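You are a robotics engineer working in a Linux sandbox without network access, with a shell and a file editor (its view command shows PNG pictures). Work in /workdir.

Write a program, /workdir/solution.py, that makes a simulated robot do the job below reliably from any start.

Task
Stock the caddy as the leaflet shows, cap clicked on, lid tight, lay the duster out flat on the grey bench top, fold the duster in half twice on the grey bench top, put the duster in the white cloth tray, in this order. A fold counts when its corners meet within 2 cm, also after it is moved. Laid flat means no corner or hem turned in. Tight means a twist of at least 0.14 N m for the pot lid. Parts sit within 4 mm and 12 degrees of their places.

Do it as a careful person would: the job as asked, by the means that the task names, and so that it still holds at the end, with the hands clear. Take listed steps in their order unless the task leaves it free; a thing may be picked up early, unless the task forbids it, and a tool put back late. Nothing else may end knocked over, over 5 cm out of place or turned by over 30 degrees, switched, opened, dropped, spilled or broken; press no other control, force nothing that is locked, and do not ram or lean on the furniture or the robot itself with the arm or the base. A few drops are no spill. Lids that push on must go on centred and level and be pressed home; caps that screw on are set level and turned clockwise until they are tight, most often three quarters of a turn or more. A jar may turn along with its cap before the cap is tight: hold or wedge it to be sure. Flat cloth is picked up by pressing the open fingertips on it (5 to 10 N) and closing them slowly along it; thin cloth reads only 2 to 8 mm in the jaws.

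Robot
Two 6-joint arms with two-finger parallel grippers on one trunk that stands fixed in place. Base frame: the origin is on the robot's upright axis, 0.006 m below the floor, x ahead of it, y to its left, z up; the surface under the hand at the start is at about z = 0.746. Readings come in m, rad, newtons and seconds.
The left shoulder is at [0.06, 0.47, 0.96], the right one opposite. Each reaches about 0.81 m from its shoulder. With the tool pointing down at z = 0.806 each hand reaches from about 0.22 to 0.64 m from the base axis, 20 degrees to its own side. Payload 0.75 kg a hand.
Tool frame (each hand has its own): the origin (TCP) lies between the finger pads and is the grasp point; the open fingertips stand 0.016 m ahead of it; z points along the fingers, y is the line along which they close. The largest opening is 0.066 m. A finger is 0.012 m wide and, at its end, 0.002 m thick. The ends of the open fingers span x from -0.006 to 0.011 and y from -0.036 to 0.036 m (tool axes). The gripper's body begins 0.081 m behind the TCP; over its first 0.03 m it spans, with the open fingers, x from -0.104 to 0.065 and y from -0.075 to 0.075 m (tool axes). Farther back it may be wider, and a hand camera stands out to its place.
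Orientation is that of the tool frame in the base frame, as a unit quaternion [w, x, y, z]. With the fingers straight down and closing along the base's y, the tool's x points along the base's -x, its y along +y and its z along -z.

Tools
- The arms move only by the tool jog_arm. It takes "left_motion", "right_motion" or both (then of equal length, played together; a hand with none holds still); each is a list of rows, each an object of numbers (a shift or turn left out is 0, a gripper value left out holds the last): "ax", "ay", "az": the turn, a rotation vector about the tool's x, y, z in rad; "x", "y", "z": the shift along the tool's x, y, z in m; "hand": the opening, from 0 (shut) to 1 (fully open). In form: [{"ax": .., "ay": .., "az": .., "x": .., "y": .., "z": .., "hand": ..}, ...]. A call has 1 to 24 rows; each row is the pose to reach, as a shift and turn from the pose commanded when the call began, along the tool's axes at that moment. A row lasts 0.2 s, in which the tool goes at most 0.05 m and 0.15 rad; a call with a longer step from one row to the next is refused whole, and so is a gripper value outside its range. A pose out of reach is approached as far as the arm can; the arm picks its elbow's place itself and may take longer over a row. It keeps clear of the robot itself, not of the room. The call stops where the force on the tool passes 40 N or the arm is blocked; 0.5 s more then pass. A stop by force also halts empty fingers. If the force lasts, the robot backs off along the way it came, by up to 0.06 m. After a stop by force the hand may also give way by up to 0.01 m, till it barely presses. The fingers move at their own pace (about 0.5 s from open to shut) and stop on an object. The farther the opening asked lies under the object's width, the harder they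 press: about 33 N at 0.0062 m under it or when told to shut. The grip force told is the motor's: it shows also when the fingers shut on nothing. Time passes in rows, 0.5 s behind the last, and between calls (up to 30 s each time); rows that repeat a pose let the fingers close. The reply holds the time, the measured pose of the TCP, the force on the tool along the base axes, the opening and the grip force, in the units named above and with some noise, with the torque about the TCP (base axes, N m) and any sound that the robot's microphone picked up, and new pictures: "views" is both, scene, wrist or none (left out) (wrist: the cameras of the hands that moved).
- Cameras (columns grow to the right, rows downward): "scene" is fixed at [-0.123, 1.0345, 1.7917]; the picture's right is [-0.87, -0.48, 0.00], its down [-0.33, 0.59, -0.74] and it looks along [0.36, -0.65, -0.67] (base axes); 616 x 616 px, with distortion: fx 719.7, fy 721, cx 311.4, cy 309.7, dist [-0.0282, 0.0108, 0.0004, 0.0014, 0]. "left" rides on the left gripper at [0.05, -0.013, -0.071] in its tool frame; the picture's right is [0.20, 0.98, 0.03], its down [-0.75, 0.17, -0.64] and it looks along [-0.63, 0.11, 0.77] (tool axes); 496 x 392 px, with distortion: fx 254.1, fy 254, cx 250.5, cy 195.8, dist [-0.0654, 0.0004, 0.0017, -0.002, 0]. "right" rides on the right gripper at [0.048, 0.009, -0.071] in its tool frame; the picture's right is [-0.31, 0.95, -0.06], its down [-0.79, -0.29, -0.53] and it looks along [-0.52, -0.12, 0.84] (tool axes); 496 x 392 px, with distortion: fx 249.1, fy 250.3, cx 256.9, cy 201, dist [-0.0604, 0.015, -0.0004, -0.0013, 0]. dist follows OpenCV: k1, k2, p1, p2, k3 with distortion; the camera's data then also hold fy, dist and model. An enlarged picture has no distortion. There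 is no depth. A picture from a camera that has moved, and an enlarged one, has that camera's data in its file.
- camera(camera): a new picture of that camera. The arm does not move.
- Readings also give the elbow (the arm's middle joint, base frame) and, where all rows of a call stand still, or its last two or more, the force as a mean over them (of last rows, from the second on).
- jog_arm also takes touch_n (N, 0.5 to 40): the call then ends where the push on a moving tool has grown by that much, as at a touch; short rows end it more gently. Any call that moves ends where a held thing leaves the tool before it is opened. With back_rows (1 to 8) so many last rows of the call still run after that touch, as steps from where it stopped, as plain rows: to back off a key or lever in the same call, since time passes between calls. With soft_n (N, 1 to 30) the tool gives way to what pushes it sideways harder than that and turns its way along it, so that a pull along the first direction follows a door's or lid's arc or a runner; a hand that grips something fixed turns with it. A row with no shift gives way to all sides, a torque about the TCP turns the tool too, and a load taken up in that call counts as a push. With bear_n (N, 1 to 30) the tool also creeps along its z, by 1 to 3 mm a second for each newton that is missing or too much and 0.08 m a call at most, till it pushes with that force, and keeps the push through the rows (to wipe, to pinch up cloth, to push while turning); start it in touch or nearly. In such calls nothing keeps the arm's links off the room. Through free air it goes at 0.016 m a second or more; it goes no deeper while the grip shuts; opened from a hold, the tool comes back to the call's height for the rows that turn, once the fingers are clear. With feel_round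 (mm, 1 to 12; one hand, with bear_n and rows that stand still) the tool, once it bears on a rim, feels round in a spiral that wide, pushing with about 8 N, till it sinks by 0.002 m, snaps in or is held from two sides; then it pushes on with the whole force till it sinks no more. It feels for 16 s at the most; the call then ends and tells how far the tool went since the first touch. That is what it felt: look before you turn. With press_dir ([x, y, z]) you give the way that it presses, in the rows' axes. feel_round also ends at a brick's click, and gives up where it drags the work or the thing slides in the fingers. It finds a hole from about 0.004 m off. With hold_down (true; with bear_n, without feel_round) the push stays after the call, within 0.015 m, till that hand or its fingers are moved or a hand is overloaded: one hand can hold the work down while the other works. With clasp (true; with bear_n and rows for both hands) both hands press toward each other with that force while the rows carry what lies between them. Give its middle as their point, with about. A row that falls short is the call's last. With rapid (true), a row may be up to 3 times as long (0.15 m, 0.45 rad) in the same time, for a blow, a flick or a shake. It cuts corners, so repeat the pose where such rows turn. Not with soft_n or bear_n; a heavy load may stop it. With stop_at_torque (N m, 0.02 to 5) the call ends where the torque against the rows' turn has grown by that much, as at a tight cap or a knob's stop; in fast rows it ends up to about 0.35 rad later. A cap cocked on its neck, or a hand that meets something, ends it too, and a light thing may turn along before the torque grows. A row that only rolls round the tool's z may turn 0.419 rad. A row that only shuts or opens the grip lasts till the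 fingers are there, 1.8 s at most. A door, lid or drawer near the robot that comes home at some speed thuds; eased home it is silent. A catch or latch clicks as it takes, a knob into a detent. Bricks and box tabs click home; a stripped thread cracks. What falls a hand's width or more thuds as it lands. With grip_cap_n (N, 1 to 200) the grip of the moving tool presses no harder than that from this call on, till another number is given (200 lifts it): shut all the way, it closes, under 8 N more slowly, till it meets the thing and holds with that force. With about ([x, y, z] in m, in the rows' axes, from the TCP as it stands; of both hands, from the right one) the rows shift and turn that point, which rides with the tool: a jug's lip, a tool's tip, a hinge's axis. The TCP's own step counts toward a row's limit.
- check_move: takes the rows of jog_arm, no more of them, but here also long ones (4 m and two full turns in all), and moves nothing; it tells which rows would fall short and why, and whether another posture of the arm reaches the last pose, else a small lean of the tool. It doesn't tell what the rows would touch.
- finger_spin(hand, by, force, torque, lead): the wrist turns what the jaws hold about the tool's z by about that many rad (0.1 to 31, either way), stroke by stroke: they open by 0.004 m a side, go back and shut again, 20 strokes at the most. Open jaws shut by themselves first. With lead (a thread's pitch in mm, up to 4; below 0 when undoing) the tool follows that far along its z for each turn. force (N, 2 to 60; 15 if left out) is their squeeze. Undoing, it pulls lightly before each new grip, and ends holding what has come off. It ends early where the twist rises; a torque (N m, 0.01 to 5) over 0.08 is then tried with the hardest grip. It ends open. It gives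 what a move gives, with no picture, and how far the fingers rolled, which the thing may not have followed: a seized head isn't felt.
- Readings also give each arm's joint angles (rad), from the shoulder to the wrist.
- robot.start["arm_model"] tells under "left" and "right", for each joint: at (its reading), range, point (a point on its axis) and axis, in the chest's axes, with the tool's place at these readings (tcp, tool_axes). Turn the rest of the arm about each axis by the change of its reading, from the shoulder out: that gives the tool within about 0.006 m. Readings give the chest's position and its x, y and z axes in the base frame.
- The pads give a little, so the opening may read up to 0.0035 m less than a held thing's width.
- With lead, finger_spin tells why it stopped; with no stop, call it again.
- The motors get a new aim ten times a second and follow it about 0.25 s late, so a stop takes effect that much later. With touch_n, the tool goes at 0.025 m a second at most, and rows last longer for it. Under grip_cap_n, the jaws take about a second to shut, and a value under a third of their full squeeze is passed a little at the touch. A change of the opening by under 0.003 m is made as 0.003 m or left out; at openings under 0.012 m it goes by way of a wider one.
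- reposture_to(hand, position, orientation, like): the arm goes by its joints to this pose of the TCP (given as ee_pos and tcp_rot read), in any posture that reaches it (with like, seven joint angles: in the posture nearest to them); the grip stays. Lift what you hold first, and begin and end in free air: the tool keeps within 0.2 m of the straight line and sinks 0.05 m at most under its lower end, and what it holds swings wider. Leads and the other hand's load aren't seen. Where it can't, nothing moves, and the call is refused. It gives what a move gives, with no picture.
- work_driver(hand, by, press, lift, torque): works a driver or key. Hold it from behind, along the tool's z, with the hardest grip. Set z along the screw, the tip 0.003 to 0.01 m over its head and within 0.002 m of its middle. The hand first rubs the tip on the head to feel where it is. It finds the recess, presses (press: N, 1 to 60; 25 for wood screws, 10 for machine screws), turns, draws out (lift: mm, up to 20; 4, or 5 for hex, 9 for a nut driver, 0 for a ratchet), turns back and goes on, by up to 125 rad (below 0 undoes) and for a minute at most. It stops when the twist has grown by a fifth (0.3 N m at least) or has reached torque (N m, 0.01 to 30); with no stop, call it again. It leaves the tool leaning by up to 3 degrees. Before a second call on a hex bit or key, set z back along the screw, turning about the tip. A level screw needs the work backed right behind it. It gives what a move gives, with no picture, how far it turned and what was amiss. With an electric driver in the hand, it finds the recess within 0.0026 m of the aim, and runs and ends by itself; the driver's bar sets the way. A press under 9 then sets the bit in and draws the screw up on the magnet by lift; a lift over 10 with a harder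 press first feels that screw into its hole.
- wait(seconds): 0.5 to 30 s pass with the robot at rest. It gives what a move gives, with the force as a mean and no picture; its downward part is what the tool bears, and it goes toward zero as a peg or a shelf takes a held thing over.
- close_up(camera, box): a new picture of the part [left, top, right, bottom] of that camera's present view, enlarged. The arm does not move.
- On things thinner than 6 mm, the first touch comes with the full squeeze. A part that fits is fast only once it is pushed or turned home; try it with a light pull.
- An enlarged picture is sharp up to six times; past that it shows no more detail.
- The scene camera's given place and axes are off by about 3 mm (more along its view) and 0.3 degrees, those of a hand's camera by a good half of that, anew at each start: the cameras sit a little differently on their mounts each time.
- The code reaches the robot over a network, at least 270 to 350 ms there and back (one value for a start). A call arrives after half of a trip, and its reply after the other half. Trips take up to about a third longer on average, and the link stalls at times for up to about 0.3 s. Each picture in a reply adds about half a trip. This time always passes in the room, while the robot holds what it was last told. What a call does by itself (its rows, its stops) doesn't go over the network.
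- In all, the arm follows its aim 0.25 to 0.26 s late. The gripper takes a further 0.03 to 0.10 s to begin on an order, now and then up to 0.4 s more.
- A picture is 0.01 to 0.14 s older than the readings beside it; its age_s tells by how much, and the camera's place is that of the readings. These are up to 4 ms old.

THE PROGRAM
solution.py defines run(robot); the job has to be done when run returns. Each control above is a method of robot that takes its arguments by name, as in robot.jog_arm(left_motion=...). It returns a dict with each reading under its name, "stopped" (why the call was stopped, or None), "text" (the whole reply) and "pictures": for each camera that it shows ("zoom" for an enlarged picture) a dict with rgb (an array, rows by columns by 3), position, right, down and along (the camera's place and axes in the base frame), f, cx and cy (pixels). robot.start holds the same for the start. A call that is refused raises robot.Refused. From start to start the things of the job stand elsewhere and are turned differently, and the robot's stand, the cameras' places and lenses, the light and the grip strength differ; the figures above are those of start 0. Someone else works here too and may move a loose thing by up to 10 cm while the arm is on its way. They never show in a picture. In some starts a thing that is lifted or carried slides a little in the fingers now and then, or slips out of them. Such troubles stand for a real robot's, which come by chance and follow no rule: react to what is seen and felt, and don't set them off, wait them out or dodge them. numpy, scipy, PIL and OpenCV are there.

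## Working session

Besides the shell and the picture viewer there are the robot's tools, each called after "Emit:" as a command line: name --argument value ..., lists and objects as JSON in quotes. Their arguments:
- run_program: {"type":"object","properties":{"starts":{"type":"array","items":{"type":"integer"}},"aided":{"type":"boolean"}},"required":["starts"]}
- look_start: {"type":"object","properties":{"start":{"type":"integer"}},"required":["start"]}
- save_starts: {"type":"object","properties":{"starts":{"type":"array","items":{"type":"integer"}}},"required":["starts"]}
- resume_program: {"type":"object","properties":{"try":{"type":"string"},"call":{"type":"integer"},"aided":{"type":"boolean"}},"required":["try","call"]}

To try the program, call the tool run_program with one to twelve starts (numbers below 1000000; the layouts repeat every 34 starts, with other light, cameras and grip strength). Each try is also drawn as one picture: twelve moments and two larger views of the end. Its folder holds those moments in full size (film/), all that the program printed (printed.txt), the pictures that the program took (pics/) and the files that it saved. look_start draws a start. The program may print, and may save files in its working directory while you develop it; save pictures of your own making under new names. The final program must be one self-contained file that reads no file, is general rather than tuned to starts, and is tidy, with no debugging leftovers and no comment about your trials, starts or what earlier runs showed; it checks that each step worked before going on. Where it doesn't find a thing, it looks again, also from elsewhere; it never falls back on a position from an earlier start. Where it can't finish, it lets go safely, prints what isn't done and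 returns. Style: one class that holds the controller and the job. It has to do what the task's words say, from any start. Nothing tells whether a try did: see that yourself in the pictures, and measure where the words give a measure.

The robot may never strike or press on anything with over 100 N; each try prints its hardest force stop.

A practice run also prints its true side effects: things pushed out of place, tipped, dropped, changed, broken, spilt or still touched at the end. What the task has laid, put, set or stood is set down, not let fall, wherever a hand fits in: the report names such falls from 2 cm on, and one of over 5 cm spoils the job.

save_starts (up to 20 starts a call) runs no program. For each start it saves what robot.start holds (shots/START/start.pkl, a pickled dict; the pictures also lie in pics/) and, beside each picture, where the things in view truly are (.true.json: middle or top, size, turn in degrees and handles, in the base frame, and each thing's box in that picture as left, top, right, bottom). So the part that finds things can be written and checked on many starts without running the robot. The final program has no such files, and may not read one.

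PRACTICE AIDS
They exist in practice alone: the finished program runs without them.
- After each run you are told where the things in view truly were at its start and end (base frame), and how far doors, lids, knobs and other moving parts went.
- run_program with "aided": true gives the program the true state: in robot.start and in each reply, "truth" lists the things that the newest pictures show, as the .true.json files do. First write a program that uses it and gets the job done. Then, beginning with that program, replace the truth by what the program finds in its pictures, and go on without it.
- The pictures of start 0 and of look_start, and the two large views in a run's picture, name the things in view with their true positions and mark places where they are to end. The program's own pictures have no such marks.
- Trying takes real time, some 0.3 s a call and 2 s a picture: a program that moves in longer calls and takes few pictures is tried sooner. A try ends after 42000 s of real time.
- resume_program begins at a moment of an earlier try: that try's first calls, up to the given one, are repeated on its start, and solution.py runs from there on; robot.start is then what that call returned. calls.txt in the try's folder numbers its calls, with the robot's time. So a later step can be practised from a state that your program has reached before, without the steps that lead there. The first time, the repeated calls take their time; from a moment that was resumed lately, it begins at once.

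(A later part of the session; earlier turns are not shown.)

View /workdir/tmp/o.png

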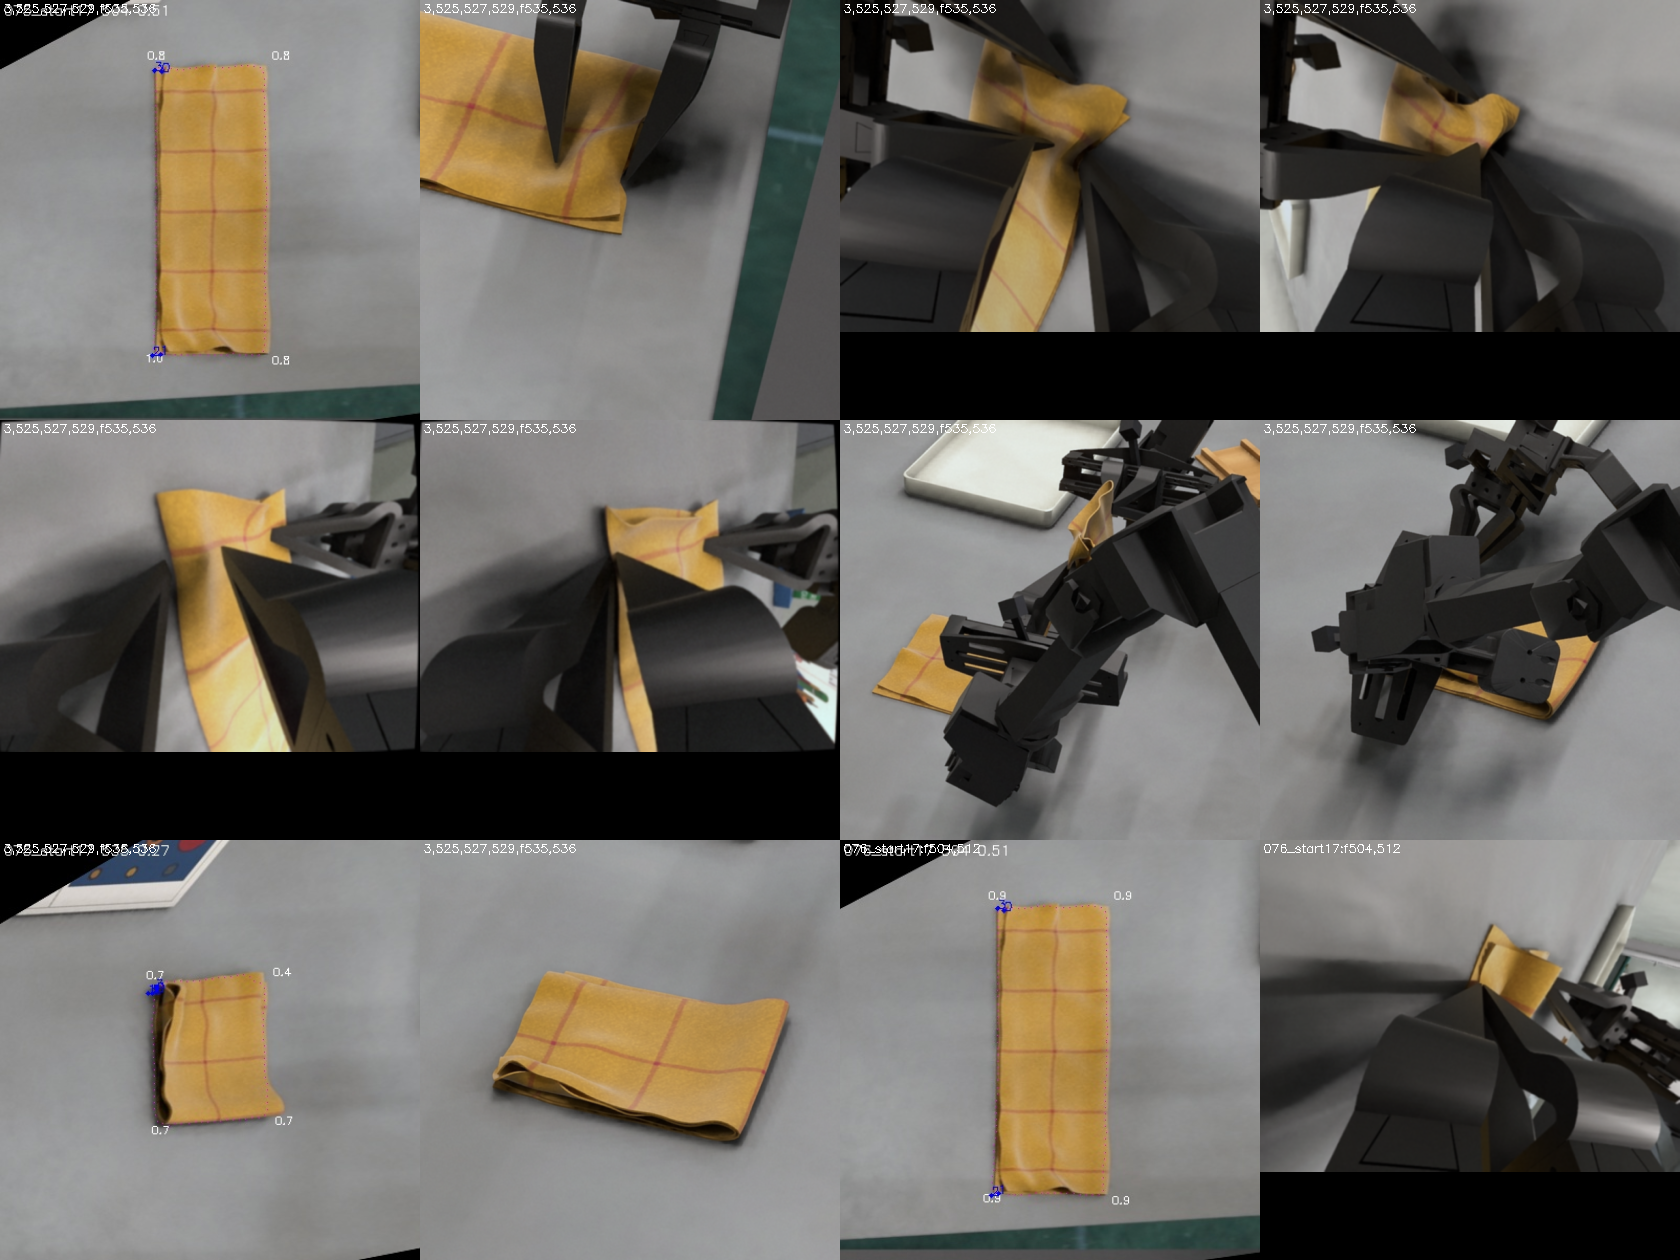

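```bash
cd /workdir && cat > tmp/x2.py <<'E'
STATE='/workdir/runs/075_start17/state_536_fold2.pkl'
def experiment(j):
    V.update(next_variant())
    rim=j.see_duster()
    F=j.frame_of(rim,-EX);T=j.place['tray'];j.note(T[:3,3],bearing(T[:,0]))
    G=pose(about_z(V['yaw']),[V['x'],V['y'],j.level])
    moves=[between(F,G,p)@inverse(F) for p in (.5,1)]
    st=j.either_stance(F[:3,3],F[:3,0],moves)
    j.take_aim(st,rim);j.place['duster']=G
    j.rub(st,F,G,.064,3.)
    rim=j.see_duster();j.snap('turned',j.place['duster'][:3,3],(.2,.2,.02))
    j.put_away(rim)
    j.see_duster();j.snap('end',j.place['duster'][:3,3],(.25,.25,.02))
E
python - <<'E'
import pickle,numpy as np
s=pickle.load(open('/workdir/runs/075_start17/state_536_fold2.pkl','rb'))
for k,v in s['place'].items(): print(k,v[:3,3].round(3),round(np.arctan2(v[1,0],v[0,0]),2))
E
cat tmp/lay.py
```

```text
caddy [0.446 0.422 0.732] -3.08
leaflet [0.682 0.282 0.732] -1.52
duster [0.516 0.022 0.732] 0.0
tray [ 0.608 -0.385  0.732] 1.48
rest [ 0.338 -0.456  0.732] 0.76
can [0.511 0.408 0.739] -3.08
oil [0.452 0.404 0.739] -3.08
pot [0.389 0.401 0.739] -3.08
cap [0.511 0.408 0.819] -3.08
lid [0.389 0.401 0.785] -3.08
brush [0.508 0.457 0.739] -3.08
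rod [0.449 0.453 0.739] -3.08
stone [0.386 0.449 0.739] -3.08
from dev.util import *
def layout(s):
    D={}
    for g in glob.glob(f'/workdir/shots/{s}/pics/*.true.json'):
        U=json.load(open(g));U=U if isinstance(U,list) else U.get('things');D.update({t['name']:t for t in U})
    class R: start=pickle.load(open(f'/workdir/shots/{s}/start.pkl','rb'))
    j=Dev(R);j.note=lambda *a:0;j.D=D;j.level=D['care caddy']['centre'][2]-.015 if 'care caddy' in D else .74
    for n,t in (('caddy','care caddy'),('tray','cloth tray'),('tray','white cloth tray'),('rest','tool rest'),('leaflet','leaflet'),('duster','duster'),('bench','grey bench top')):
        if t in D and n not in j.place:
            p=np.array(D[t]['centre'] if 'centre' in D[t] else D[t]['top'],float);p[2]=j.level;Q=about_z(np.radians(D[t].get('yaw',0)))
            if n=='leaflet':p=p-Q@[0,.085,0]
            j.place[n]=pose(Q,p)
    if 'rest' not in j.place: j.place['rest']=pose(np.eye(3),flat(D['brass rod']['centre'])+j.level*UP)
    j.bench=j.place.pop('bench',None);j.seated=list(SEATS)
    if 'caddy' in j.place: j.move_caddy(j.place['caddy'])
    return j
def plot(j,extra=(),S=300):
    im=np.full((int(.85*S),int(1.3*S),3),60,np.uint8);P=lambda p:np.round(np.c_[(.65-p[:,1])*S,(.9-p[:,0])*S]).astype(np.int32)
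    if j.bench is not None: cv2.fillPoly(im,[P(carry(j.bench,box_corners((*BENCH_SIZE,0)))[:4])],(150,150,150))
    for n,c in (('caddy',(200,80,0)),('tray',(255,255,255)),('rest',(80,130,190)),('leaflet',(200,220,220))):
        if n in j.place: cv2.fillPoly(im,[P(j.extent(n)[:4])],c)
    if 'duster' in j.place: cv2.circle(im,tuple(P(j.place['duster'][None,:3,3])[0].tolist()),int(.1*S),(0,200,230),1)
    for h in HANDS: cv2.circle(im,tuple(P(SHOULDER[h][None])[0].tolist()),int(.7*S),(0,0,0),1)
    for e in extra: cv2.polylines(im,[P(np.array(e))],True,(0,0,255),1)
    return im
if __name__=='__main__':
    ims=[]
    for s in range(34):
        j=layout(s)
        if s==0:print(list(j.D),j.D.get('grey bench top'))
        im=plot(j,S=230);cv2.putText(im,str(s),(3,14),0,.5,(0,255,255));ims.append(im)
    mont(ims,'tmp/o.png',6)
```

```bash
cd /workdir && echo 'tw=.056,yaw=-1.25,x=.5,y=-.06' > tmp/queue.txt && python build.py tmp/x2.py && python tmp/lay.py && cp tmp/o.png tmp/layouts.png
```

```text
['care caddy', 'spray can', 'grease pot', 'oil bottle', 'wire brush', 'brass rod', 'polishing stone', 'can cap', 'pot lid', 'duster', 'grey bench top', 'white cloth tray', 'tool rest', 'cloth tray'] {'name': 'grey bench top', 'top': [0.581, -0.058, 0.746], 'size': [1.18, 0.68], 'yaw': -87.0}
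```

Emit:
resume_program --try "075_start17" --call 536 --aided true

```text
start 17: the program ran to its end; ended at 1056 s after 3 calls; force stops 0; side effects: none; picture: runs/077_start17/film.png
truly, at the start (base frame, m): care caddy middle [0.447, 0.421, 0.752], turned -176.0 degrees; spray can middle [0.344, 0.3, 0.787], turned -62.0 degrees; grease pot middle [0.417, 0.064, 0.763], turned -90.0 degrees; oil bottle middle [0.582, 0.212, 0.787], turned -16.0 degrees; wire brush middle [0.379, -0.407, 0.75], turned -100.0 degrees; brass rod middle [0.337, -0.397, 0.753], turned -137.0 degrees; polishing stone middle [0.29, -0.384, 0.749], turned -136.0 degrees; can cap middle [0.518, 0.177, 0.75], turned -3.0 degrees; pot lid middle [0.34, -0.014, 0.743], turned 128.0 degrees; duster middle [0.508, -0.099, 0.755], its own corners [[0.42, -0.053, 0.737], [0.438, -0.172, 0.737], [0.585, -0.078, 0.737], [0.544, 0.025, 0.737]], 28% lying open; grey bench top top [0.559, -0.054, 0.737], turned -87.0 degrees; white cloth tray top [0.609, -0.384, 0.741], turned -95.0 degrees; cloth tray middle [0.609, -0.384, 0.749], turned -95.0 degrees; tool rest middle [0.337, -0.456, 0.743], turned -137.0 degrees
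truly, at the end (base frame, m): care caddy middle [0.447, 0.422, 0.752], turned -177.0 degrees; spray can middle [0.511, 0.407, 0.794], turned -41.0 degrees; grease pot middle [0.389, 0.399, 0.77], turned 146.0 degrees; oil bottle middle [0.453, 0.404, 0.794], turned 2.0 degrees; wire brush middle [0.509, 0.456, 0.799], turned -177.0 degrees; brass rod middle [0.45, 0.453, 0.799], turned 21.0 degrees; polishing stone middle [0.386, 0.45, 0.794], turned 93.0 degrees; can cap middle [0.511, 0.407, 0.838], turned 19.0 degrees; pot lid middle [0.389, 0.399, 0.793], turned -70.0 degrees; duster middle [0.514, 0.027, 0.741], its own corners [[0.592, 0.088, 0.743], [0.589, 0.099, 0.752], [0.589, 0.093, 0.753], [0.595, 0.09, 0.738]], 27% lying open; grey bench top top [0.559, -0.054, 0.737], turned -87.0 degrees; white cloth tray top [0.609, -0.384, 0.741], turned -95.0 degrees; cloth tray middle [0.609, -0.384, 0.749], turned -95.0 degrees
Traceback (most recent call last):
  File "solution.py", line 2574, in run
    try: experiment(job)
         ~~~~~~~~~~^^^^^
  File "solution.py", line 2592, in experiment
    st=j.either_stance(F[:3,3],F[:3,0],moves)
  File "solution.py", line 2038, in either_stance
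    raise RuntimeError("the duster is out of reach")
RuntimeError: the duster is out of reach
```

```bash
cd /workdir; C=4 W=400 tmp/g.sh 077
```

```text
VARIANT tw=.056,yaw=-1.25,x=.5,y=-.06
[539 1054.5] cloth area 0.249 sides [176. 139. 178. 136.] dent 10 | (0.27, 26) [[589, 88, 6], [586, 99, 15], [586, 93, 16], [592, 90, 1]] ('GAP', [6, 6, 14, 16, 11, 17])
[539 1054.5] [ 0.61 -0.38  0.73] 1.4838
[539 1054.5] Traceback (most recent call last):
  File "solution.py", line 2574, in run
    try: experiment(job)
         ~~~~~~~~~~^^^^^
  File "solution.py", line 2592, in experiment
    st=j.either_stance(F[:3,3],F[:3,0],moves)
  File "solution.py", line 2038, in either_stance
    raise RuntimeError("the duster is out of reach")
RuntimeError: the duster is out of reach
Traceback (most recent call last):
  File "/workdir/tmp/show.py", line 9, in <module>
    if n[0]=='f': L+=[cv2.imread(f) for f in sorted(glob.glob(f'runs/{run}/fit_{int(n[1:]):03d}_*'))]
       ~^^^
IndexError: string index out of range
```

View /workdir/tmp/o.png

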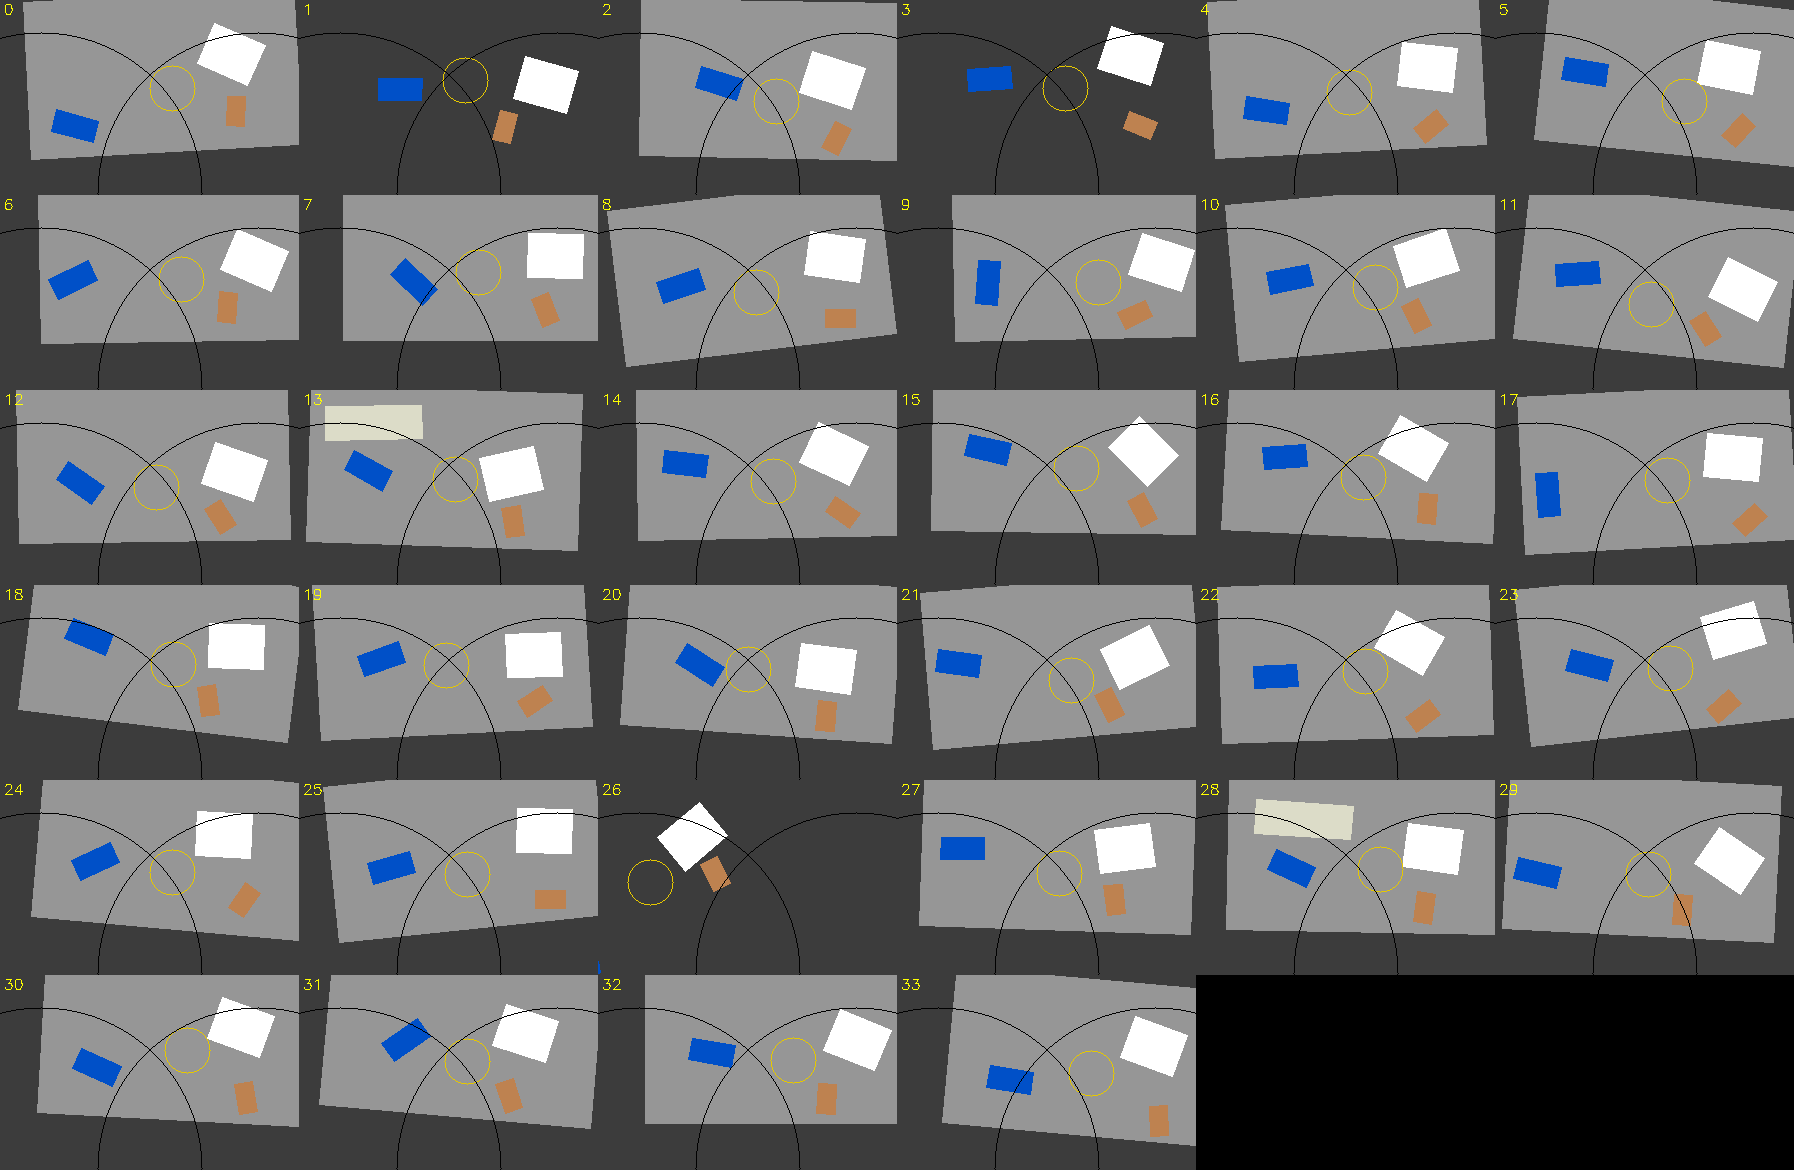

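```bash
cd /workdir && cat > tmp/x2.py <<'E'
STATE='/workdir/runs/075_start17/state_536_fold2.pkl'
def experiment(j):
    V.update(next_variant())
    rim=j.see_duster();j.place['duster']=j.frame_of(rim,-EX)
    for G in (pose(about_z(-2.6),[.41,-.08,j.level]),pose(about_z(V['yaw']),[V['x'],V['y'],j.level])):
        F=j.frame_of(rim,j.place['duster'][:3,0])
        moves=[between(F,G,p)@inverse(F) for p in (.5,1)]
        st={'right':max(filter(None,[j.stance('right',F[:3,3],heading(w),moves) for w in np.arange(8)*np.pi/8]),key=lambda o:o[0])[1]}
        j.take_aim(st,rim);j.place['duster']=G
        j.rub(st,F,G,.064,3.)
        rim=j.see_duster()
    j.snap('turned',j.place['duster'][:3,3],(.2,.2,.02));j.mark('aimed')
    j.put_away(rim)
    j.see_duster();j.snap('end',j.place['duster'][:3,3],(.25,.25,.02))
E
echo 'tw=.056,yaw=-.8,x=.42,y=-.1' > tmp/queue.txt && python build.py tmp/x2.py
```

```text
(no output)
```

Emit:
resume_program --try "075_start17" --call 536 --aided true

```text
start 17: the program ran to its end; ended at 1125 s after 38 calls; force stops 0; side effects: none; picture: runs/078_start17/film.png
truly, at the start (base frame, m): care caddy middle [0.447, 0.421, 0.752], turned -176.0 degrees; spray can middle [0.344, 0.3, 0.787], turned -62.0 degrees; grease pot middle [0.417, 0.064, 0.763], turned -90.0 degrees; oil bottle middle [0.582, 0.212, 0.787], turned -16.0 degrees; wire brush middle [0.379, -0.407, 0.75], turned -100.0 degrees; brass rod middle [0.337, -0.397, 0.753], turned -137.0 degrees; polishing stone middle [0.29, -0.384, 0.749], turned -136.0 degrees; can cap middle [0.518, 0.177, 0.75], turned -3.0 degrees; pot lid middle [0.34, -0.014, 0.743], turned 128.0 degrees; duster middle [0.508, -0.099, 0.755], its own corners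 [[0.42, -0.053, 0.737], [0.438, -0.172, 0.737], [0.585, -0.078, 0.737], [0.544, 0.025, 0.737]], 28% lying open; grey bench top top [0.559, -0.054, 0.737], turned -87.0 degrees; white cloth tray top [0.609, -0.384, 0.741], turned -95.0 degrees; cloth tray middle [0.609, -0.384, 0.749], turned -95.0 degrees; tool rest middle [0.337, -0.456, 0.743], turned -137.0 degrees
truly, at the end (base frame, m): care caddy middle [0.447, 0.422, 0.752], turned -177.0 degrees; spray can middle [0.511, 0.407, 0.794], turned -41.0 degrees; grease pot middle [0.389, 0.399, 0.77], turned 146.0 degrees; oil bottle middle [0.453, 0.404, 0.794], turned 2.0 degrees; wire brush middle [0.509, 0.456, 0.799], turned -177.0 degrees; brass rod middle [0.45, 0.453, 0.799], turned 21.0 degrees; polishing stone middle [0.386, 0.45, 0.794], turned 93.0 degrees; can cap middle [0.511, 0.407, 0.838], turned 19.0 degrees; pot lid middle [0.389, 0.399, 0.793], turned -70.0 degrees; duster middle [0.602, -0.346, 0.746], its own corners [[0.552, -0.264, 0.76], [0.539, -0.262, 0.76], [0.535, -0.271, 0.75], [0.55, -0.263, 0.759]], 26% lying open; grey bench top top [0.559, -0.054, 0.737], turned -87.0 degrees; white cloth tray top [0.609, -0.384, 0.741], turned -95.0 degrees; cloth tray middle [0.609, -0.384, 0.749], turned -95.0 degrees; tool rest middle [0.337, -0.456, 0.743], turned -137.0 degrees
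```

```bash
cd /workdir; C=4 W=400 tmp/g.sh 078
```

```text
VARIANT tw=.056,yaw=-.8,x=.42,y=-.1
[539 1054.5] cloth area 0.249 sides [176. 139. 178. 136.] dent 10 | (0.27, 26) [[589, 88, 6], [586, 99, 15], [586, 93, 16], [592, 90, 1]] ('GAP', [6, 6, 14, 16, 11, 17])
[548 1072.4] cloth area 0.246 sides [177. 139. 173. 135.] dent 7 | (0.26, 25) [[445, 17, 6], [437, 25, 15], [439, 20, 16], [447, 20, 1]] ('GAP', [6, 5, 14, 17, 12, 17])
[557 1092.6] cloth area 0.251 sides [176. 137. 175. 140.] dent 10 | (0.26, 25) [[313, -76, 6], [307, -86, 14], [311, -81, 16], [309, -74, 1]] ('GAP', [6, 6, 14, 16, 11, 17])
[558 1092.6]    SNAP turned [[313, -76, 6], [307, -86, 14], [311, -81, 16], [309, -74, 1]] [0.0659, 0.0659] [318, 295]
[558 1092.6] tow -0.0247 [array([ 0.48, -0.16]), array([ 0.6 , -0.23]), array([ 0.65, -0.33]), array([ 0.6 , -0.47])] lean 0.28
[564 1105.8] pinch right 0.056 3.0 0.0086 [ 1.9  1.1 -3.1] [ 0.03 -0.23  3.75] [ 448.06 -123.19] lean 0.304
[565 1105.8]    SNAP gripped [[294, -71, 6], [288, -81, 14], [296, -84, 19], [290, -69, 1]] [0.0659, 0.0086] [318, 8]
[567 1111.7]    SNAP towing [[506, -188, 3], [495, -193, 6], [498, -201, 14], [503, -185, 1]] [0.0659, 0.0086] [318, 45]
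[573 1123.3] cloth area 0.188 sides [137. 127. 148. 131.] dent 6 | (0.26, 35) [[547, -264, 23], [534, -262, 23], [530, -271, 13], [545, -263, 22]] ('GAP', [2, 14, 13, 19, 20, 11])
[574 1123.3]    SNAP end [[547, -264, 23], [534, -262, 23], [530, -271, 13], [545, -263, 22]] [0.0659, 0.0655] [318, 319]
```

View /workdir/tmp/o.png

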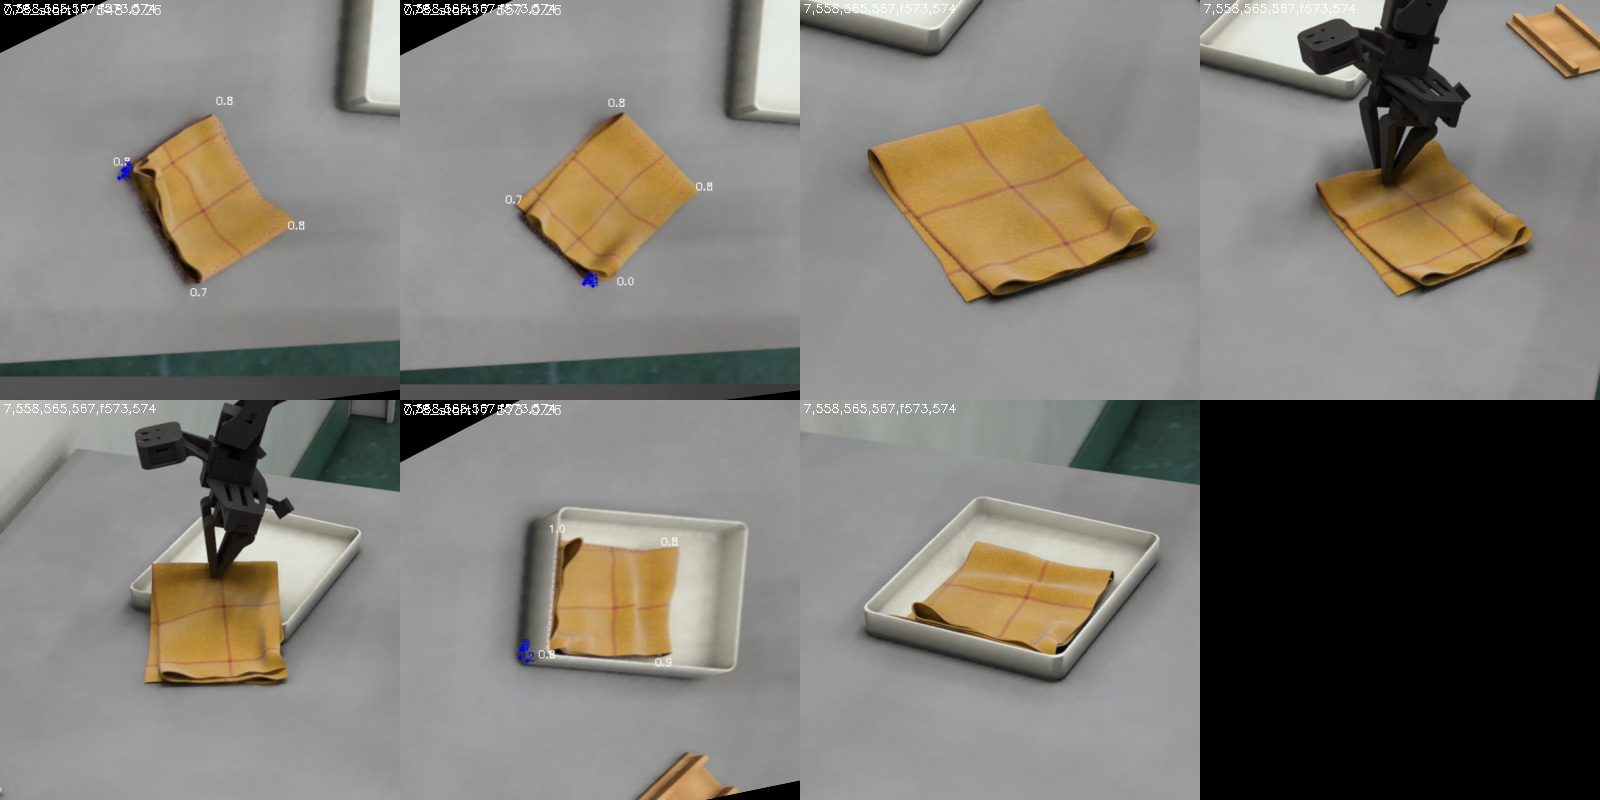

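```bash
cd /workdir && cat > tmp/x3.py <<'E'
STATE='/workdir/runs/076_start17/state_500_turned.pkl'
import glob;STATE=glob.glob('/workdir/runs/076_start17/state_*_turned.pkl')[0]
def side_hold(hand,frame,size,angle,flip,out=0.,height=0.,dip=.77):
    inward,(back,depth)=SENSE[hand]*EY,V[hand]
    along=unit(inward-.25*EX)
    rotation=about_y(angle)@turn(dip*np.cos(angle)*np.cross(UP,along if dip>1 else inward))@np.column_stack([np.cross(flip*UP,along),flip*UP,along])
    return frame@pose(rotation,(back-size[0]/2)*np.cos(angle)*EX-(size[1]/2-depth+out)*inward+(.002+height+.003*angle+V['H']*np.sin(angle))*UP)
def gap(j):
    a,b=(carry(j.tool(h),hand_points(round(j.width(h),3))) for h in HANDS);return round(length(a[:,None]-b).min()*1000)
def fold(j,rim):
    frame=j.frame_of(rim,EX);size,angles=j.size_of(rim,frame),np.linspace(0,np.pi,13)
    flips={hand:max((-1,1),key=lambda flip:min(joint_room(j.posture(hand,side_hold(hand,frame,size,a,flip)@pose(np.eye(3),-TIPS))) for a in angles)) for hand in HANDS}
    frames=dict.fromkeys(HANDS,frame)
    def holds(angle,out=0.,height=0.,hands=HANDS,dip=.77):
        return {h:side_hold(h,frames[h],size,angle,flips[h],out,height,dip) for h in hands}
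    for hand,tips in j.take_aim(holds(0.),rim).items(): frames[hand]=tips@inverse(holds(0.)[hand])@frame
    j.note('clear',[[int(1000*j.clearance(h,j.posture(h,holds(a)[h]@pose(np.eye(3),-TIPS)),0.,('duster',))) for a in angles] for h in HANDS])
    if V['tunnel']:
        h='right';w=.066;F=frames[h];out=-F[:3,0];C=carry(F,size*[-.5,.5,0])
        t=j.stance(h,C-V['ay']*F[:3,1]+(.005-w)*out,out,[pose(np.eye(3),w/2*out)],pose(F[:3,:3],C-(V['ay']-.02)*F[:3,1]))[1]
        tl={h:pose(turn(.06*np.cross(UP,out))@t[:3,:3],t[:3,3]+.003*UP)};ways={h:out}
        j.hover_over(j.raised(tl,.05,ways,w/2),w)
        j.touch_down(j.raised(tl,.002,ways,w/2),w);j.stroke(tl,np.r_[w,w,np.linspace(w,V['w'],5),V['w']],3.,ways)
        L=['left'];W=.028;up={'left':flips['left']*holds(0.)['left'][:3,1]};sh={'left':up['left']*W/2+.013*F[:3,0]}
        j.sweep([j.raised(holds(0.,.038,.008,L),0,sh)],.015,{'left':W},False);j.look('left');j.note(' SNAP ',j.own())
        j.sweep([j.raised(holds(0.,o,0.,L),0,sh) for o in (.03,0.)],.006);j.look('left');j.note(' SNAP ',j.own(),gap(j))
        j.stroke(j.raised(holds(0.,0,0,L),0,{'left':.013*F[:3,0]}),np.r_[np.linspace(W,0,6),0],0.,up)
        j.stroke(tl,np.linspace(V['w'],.05,3),0.,ways);j.sweep([j.raised(tl,.03,{h:.025*out-.02*F[:3,1]}),j.raised(tl,.06,{h:.025*out-.12*F[:3,1]})],touching=False)
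        j.sweep([holds(0.,0,0,L)]);j.look('left');j.note(' SNAP ',j.own(),j.width('left'))
    for h in HANDS[V['tunnel']:]:
        w=V[h][1]+.005;st=holds(0.,0,.001,[h],np.pi/2-V['tt']);ways={h:-flips[h]*unit(flat(st[h][:3,1]))}
        j.follow({h:j.route(h,j.posture(h,j.raised(st,.05,ways,w/2+.01)[h]@pose(np.eye(3),-TIPS)))},{h:w})
        j.pinch(st,w,V['f'],ways);j.look(h);j.note(' SNAP ',j.own(),j.width(h),gap(j))
        j.sweep([holds(0.,0,.004,[h])])
    j.place['duster']=shifted(frame,size[0]/4*frame[:3,0])
    j.sweep([holds(a) for a in angles[1:8]],.014);j.snap('mid',j.place['duster'][:3,3],(.25,.2,.1))
    j.sweep([holds(a) for a in angles[8:]],.014)
    for h in HANDS: j.look(h);j.note(' SNAP ',j.own(),j.width(h))
    j.play({h:[j.aim[h]]*3 for h in HANDS},dict.fromkeys(HANDS,V['open']))
    j.sweep([holds(np.pi,.035,.004),holds(np.pi,.07,.07)],.012,touching=False)
def experiment(j):
    V.update(next_variant())
    fold(j,j.see_duster())
    j.see_duster();j.snap('end',j.place['duster'][:3,3],(.2,.2,.02));j.mark('fold2')
E
ls runs/076_start17/*.pkl
cat > tmp/queue.txt <<'E'
tunnel=1,ay=.026,w=.036,left=(.03,.018),right=(.028,.028),H=.13,tt=.09,f=3.5,open=.014
tunnel=0,left=(.035,.028),right=(.035,.028),H=.13,tt=.09,f=3.5,open=.014
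E
python build.py tmp/x3.py
```

```text
runs/076_start17/log.pkl
runs/076_start17/state_500_turned.pkl
```

Emit:
resume_program --try "076_start17" --call 500 --aided true

```text
start 17: the program ran to its end; ended at 1080 s after 45 calls; force stops 0; side effects: none; picture: runs/079_start17/film.png
truly, at the start (base frame, m): care caddy middle [0.447, 0.421, 0.752], turned -176.0 degrees; spray can middle [0.344, 0.3, 0.787], turned -62.0 degrees; grease pot middle [0.417, 0.064, 0.763], turned -90.0 degrees; oil bottle middle [0.582, 0.212, 0.787], turned -16.0 degrees; wire brush middle [0.379, -0.407, 0.75], turned -100.0 degrees; brass rod middle [0.337, -0.397, 0.753], turned -137.0 degrees; polishing stone middle [0.29, -0.384, 0.749], turned -136.0 degrees; can cap middle [0.518, 0.177, 0.75], turned -3.0 degrees; pot lid middle [0.34, -0.014, 0.743], turned 128.0 degrees; duster middle [0.508, -0.099, 0.755], its own corners [[0.42, -0.053, 0.737], [0.438, -0.172, 0.737], [0.585, -0.078, 0.737], [0.544, 0.025, 0.737]], 28% lying open; grey bench top top [0.559, -0.054, 0.737], turned -87.0 degrees; white cloth tray top [0.609, -0.384, 0.741], turned -95.0 degrees; cloth tray middle [0.609, -0.384, 0.749], turned -95.0 degrees; tool rest middle [0.337, -0.456, 0.743], turned -137.0 degrees
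truly, at the end (base frame, m): care caddy middle [0.447, 0.422, 0.752], turned -177.0 degrees; spray can middle [0.511, 0.407, 0.794], turned -41.0 degrees; grease pot middle [0.389, 0.399, 0.77], turned 146.0 degrees; oil bottle middle [0.453, 0.404, 0.794], turned 2.0 degrees; wire brush middle [0.509, 0.456, 0.799], turned -177.0 degrees; brass rod middle [0.45, 0.453, 0.799], turned 21.0 degrees; polishing stone middle [0.386, 0.45, 0.794], turned 93.0 degrees; can cap middle [0.511, 0.407, 0.838], turned 19.0 degrees; pot lid middle [0.389, 0.399, 0.793], turned -70.0 degrees; duster middle [0.522, -0.017, 0.742], its own corners [[0.594, 0.025, 0.739], [0.635, 0.026, 0.737], [0.581, 0.028, 0.761], [0.597, 0.031, 0.737]], 28% lying open; grey bench top top [0.559, -0.054, 0.737], turned -87.0 degrees; white cloth tray top [0.609, -0.384, 0.741], turned -95.0 degrees; cloth tray middle [0.609, -0.384, 0.749], turned -95.0 degrees; tool rest middle [0.337, -0.456, 0.743], turned -137.0 degrees
```

Emit:
resume_program --try "076_start17" --call 500 --aided true

```text
start 17: the program ran to its end; ended at 1057 s after 36 calls; force stops 0; side effects: none; picture: runs/080_start17/film.png
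truly, at the start (base frame, m): care caddy middle [0.447, 0.421, 0.752], turned -176.0 degrees; spray can middle [0.344, 0.3, 0.787], turned -62.0 degrees; grease pot middle [0.417, 0.064, 0.763], turned -90.0 degrees; oil bottle middle [0.582, 0.212, 0.787], turned -16.0 degrees; wire brush middle [0.379, -0.407, 0.75], turned -100.0 degrees; brass rod middle [0.337, -0.397, 0.753], turned -137.0 degrees; polishing stone middle [0.29, -0.384, 0.749], turned -136.0 degrees; can cap middle [0.518, 0.177, 0.75], turned -3.0 degrees; pot lid middle [0.34, -0.014, 0.743], turned 128.0 degrees; duster middle [0.508, -0.099, 0.755], its own corners [[0.42, -0.053, 0.737], [0.438, -0.172, 0.737], [0.585, -0.078, 0.737], [0.544, 0.025, 0.737]], 28% lying open; grey bench top top [0.559, -0.054, 0.737], turned -87.0 degrees; white cloth tray top [0.609, -0.384, 0.741], turned -95.0 degrees; cloth tray middle [0.609, -0.384, 0.749], turned -95.0 degrees; tool rest middle [0.337, -0.456, 0.743], turned -137.0 degrees
truly, at the end (base frame, m): care caddy middle [0.447, 0.422, 0.752], turned -177.0 degrees; spray can middle [0.511, 0.407, 0.794], turned -41.0 degrees; grease pot middle [0.389, 0.399, 0.77], turned 146.0 degrees; oil bottle middle [0.453, 0.404, 0.794], turned 2.0 degrees; wire brush middle [0.509, 0.456, 0.799], turned -177.0 degrees; brass rod middle [0.45, 0.453, 0.799], turned 21.0 degrees; polishing stone middle [0.386, 0.45, 0.794], turned 93.0 degrees; can cap middle [0.511, 0.407, 0.838], turned 19.0 degrees; pot lid middle [0.389, 0.399, 0.793], turned -70.0 degrees; duster middle [0.52, -0.016, 0.742], its own corners [[0.594, 0.026, 0.739], [0.613, 0.053, 0.744], [0.614, 0.021, 0.76], [0.599, 0.029, 0.737]], 28% lying open; grey bench top top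 [0.559, -0.054, 0.737], turned -87.0 degrees; white cloth tray top [0.609, -0.384, 0.741], turned -95.0 degrees; cloth tray middle [0.609, -0.384, 0.749], turned -95.0 degrees; tool rest middle [0.337, -0.456, 0.743], turned -137.0 degrees
```

```bash
cd /workdir; C=4 W=420 tmp/g.sh 079 080
```

```text
VARIANT tunnel=1,ay=.026,w=.036,left=(.03,.018),right=(.028,.028),H=.13,tt=.09,f=3.5,open=.014
[504 981.0] cloth area 0.497 sides [358. 135. 355. 137.] dent 4 | (0.51, 17) [[599, 63, 5], [248, 69, 6], [246, 78, 0], [601, 71, 1]] ('GAP', [9, 11, 351, 355, 353, 353])
[508 990.6] clear [[0, 23, 29, 13, -2, -12, -11, -10, 0, 18, 35, 30, 9], [0, 23, 29, 13, -2, -12, -11, -10, 0, 18, 35, 30, 9]]
[512 1002.8] RESYNC right [  1.3    4.17  -6.2  -42.04  -5.92  41.78]
[517 1014.0]  SNAP  [[595, 64, 5], [252, 72, 5], [251, 80, 0], [597, 72, 1]]
[519 1017.1]  SNAP  [[595, 64, 5], [265, 67, 7], [265, 76, 0], [597, 73, 1]] 2
[524 1025.3]  SNAP  [[584, 71, 5], [237, 53, 22], [243, 73, 0], [585, 80, 1]] 0.0027
[529 1037.1] pinch right 0.033 3.5 0.0046 [ 0.7  0.2 -0.1] [2.27 0.34 4.78] [275.05 -34.1 ] lean 0.09
[530 1037.1]  SNAP  [[581, 65, 5], [235, 58, 20], [243, 75, 0], [582, 74, 1]] 0.0046 32
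[533 1045.3]    SNAP mid [[578, 58, 5], [501, 65, 158], [448, 76, 153], [580, 67, 1]] [0.0027, 0.0015] [141, 144]
[535 1049.6]  SNAP  [[578, 57, 6], [611, 66, 11], [563, 53, 27], [580, 66, 1]] 0.0029
[536 1049.6]  SNAP  [[578, 57, 6], [611, 66, 11], [563, 53, 27], [580, 66, 1]] 0.0015
[544 1078.5] cloth area 0.26 sides [187. 139. 188. 139.] dent 22 | (0.28, 26) [[590, 25, 2], [631, 26, 0], [577, 28, 24], [593, 31, 0]] ('GAP', [7, 59, 41, 29, 25, 38])
[545 1078.5]    SNAP end [[590, 25, 2], [631, 26, 0], [577, 28, 24], [593, 31, 0]] [0.0659, 0.0659] [307, 306]
VARIANT tunnel=0,left=(.035,.028),right=(.035,.028),H=.13,tt=.09,f=3.5,open=.014
[504 980.8] cloth area 0.494 sides [357. 134. 355. 135.] dent 4 | (0.51, 17) [[599, 63, 5], [248, 69, 6], [246, 78, 0], [601, 71, 1]] ('GAP', [9, 11, 351, 355, 353, 353])
[508 990.4] clear [[0, 23, 29, 13, -2, -12, -11, -10, 0, 18, 35, 30, 9], [0, 23, 29, 13, -2, -12, -11, -10, 0, 18, 35, 30, 9]]
[513 1000.9] pinch left 0.033 3.5 0.004 [ 0.   1.4 -2.3] [-0.23  0.46  1.53] [282.17  45.3 ] lean 0.09
[514 1000.9]  SNAP  [[591, 66, 5], [258, 72, 11], [259, 68, 4], [593, 74, 1]] 0.004 56
[520 1014.3] pinch right 0.033 3.5 0.0019 [-0.5  0.1 -2.9] [-0.55 -0.04  2.29] [281.93 -34.15] lean 0.09
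[521 1014.3]  SNAP  [[583, 51, 5], [256, 70, 4], [250, 52, 0], [585, 60, 1]] 0.0019 22
[524 1022.2]    SNAP mid [[582, 48, 5], [454, 57, 171], [463, 32, 171], [584, 57, 1]] [0.0038, 0.0019] [141, 143]
[526 1026.8]  SNAP  [[582, 48, 6], [590, 41, 32], [591, 22, 16], [584, 57, 1]] 0.0038
[527 1026.8]  SNAP  [[582, 48, 6], [590, 41, 32], [591, 22, 16], [584, 57, 1]] 0.0019
[535 1055.4] cloth area 0.26 sides [190. 147. 184. 139.] dent 42 | (0.28, 28) [[590, 26, 2], [610, 53, 7], [610, 21, 23], [595, 29, 0]] ('GAP', [6, 35, 33, 28, 29, 29])
[536 1055.4]    SNAP end [[590, 26, 2], [610, 53, 7], [610, 21, 23], [595, 29, 0]] [0.0659, 0.0653] [308, 307]
```

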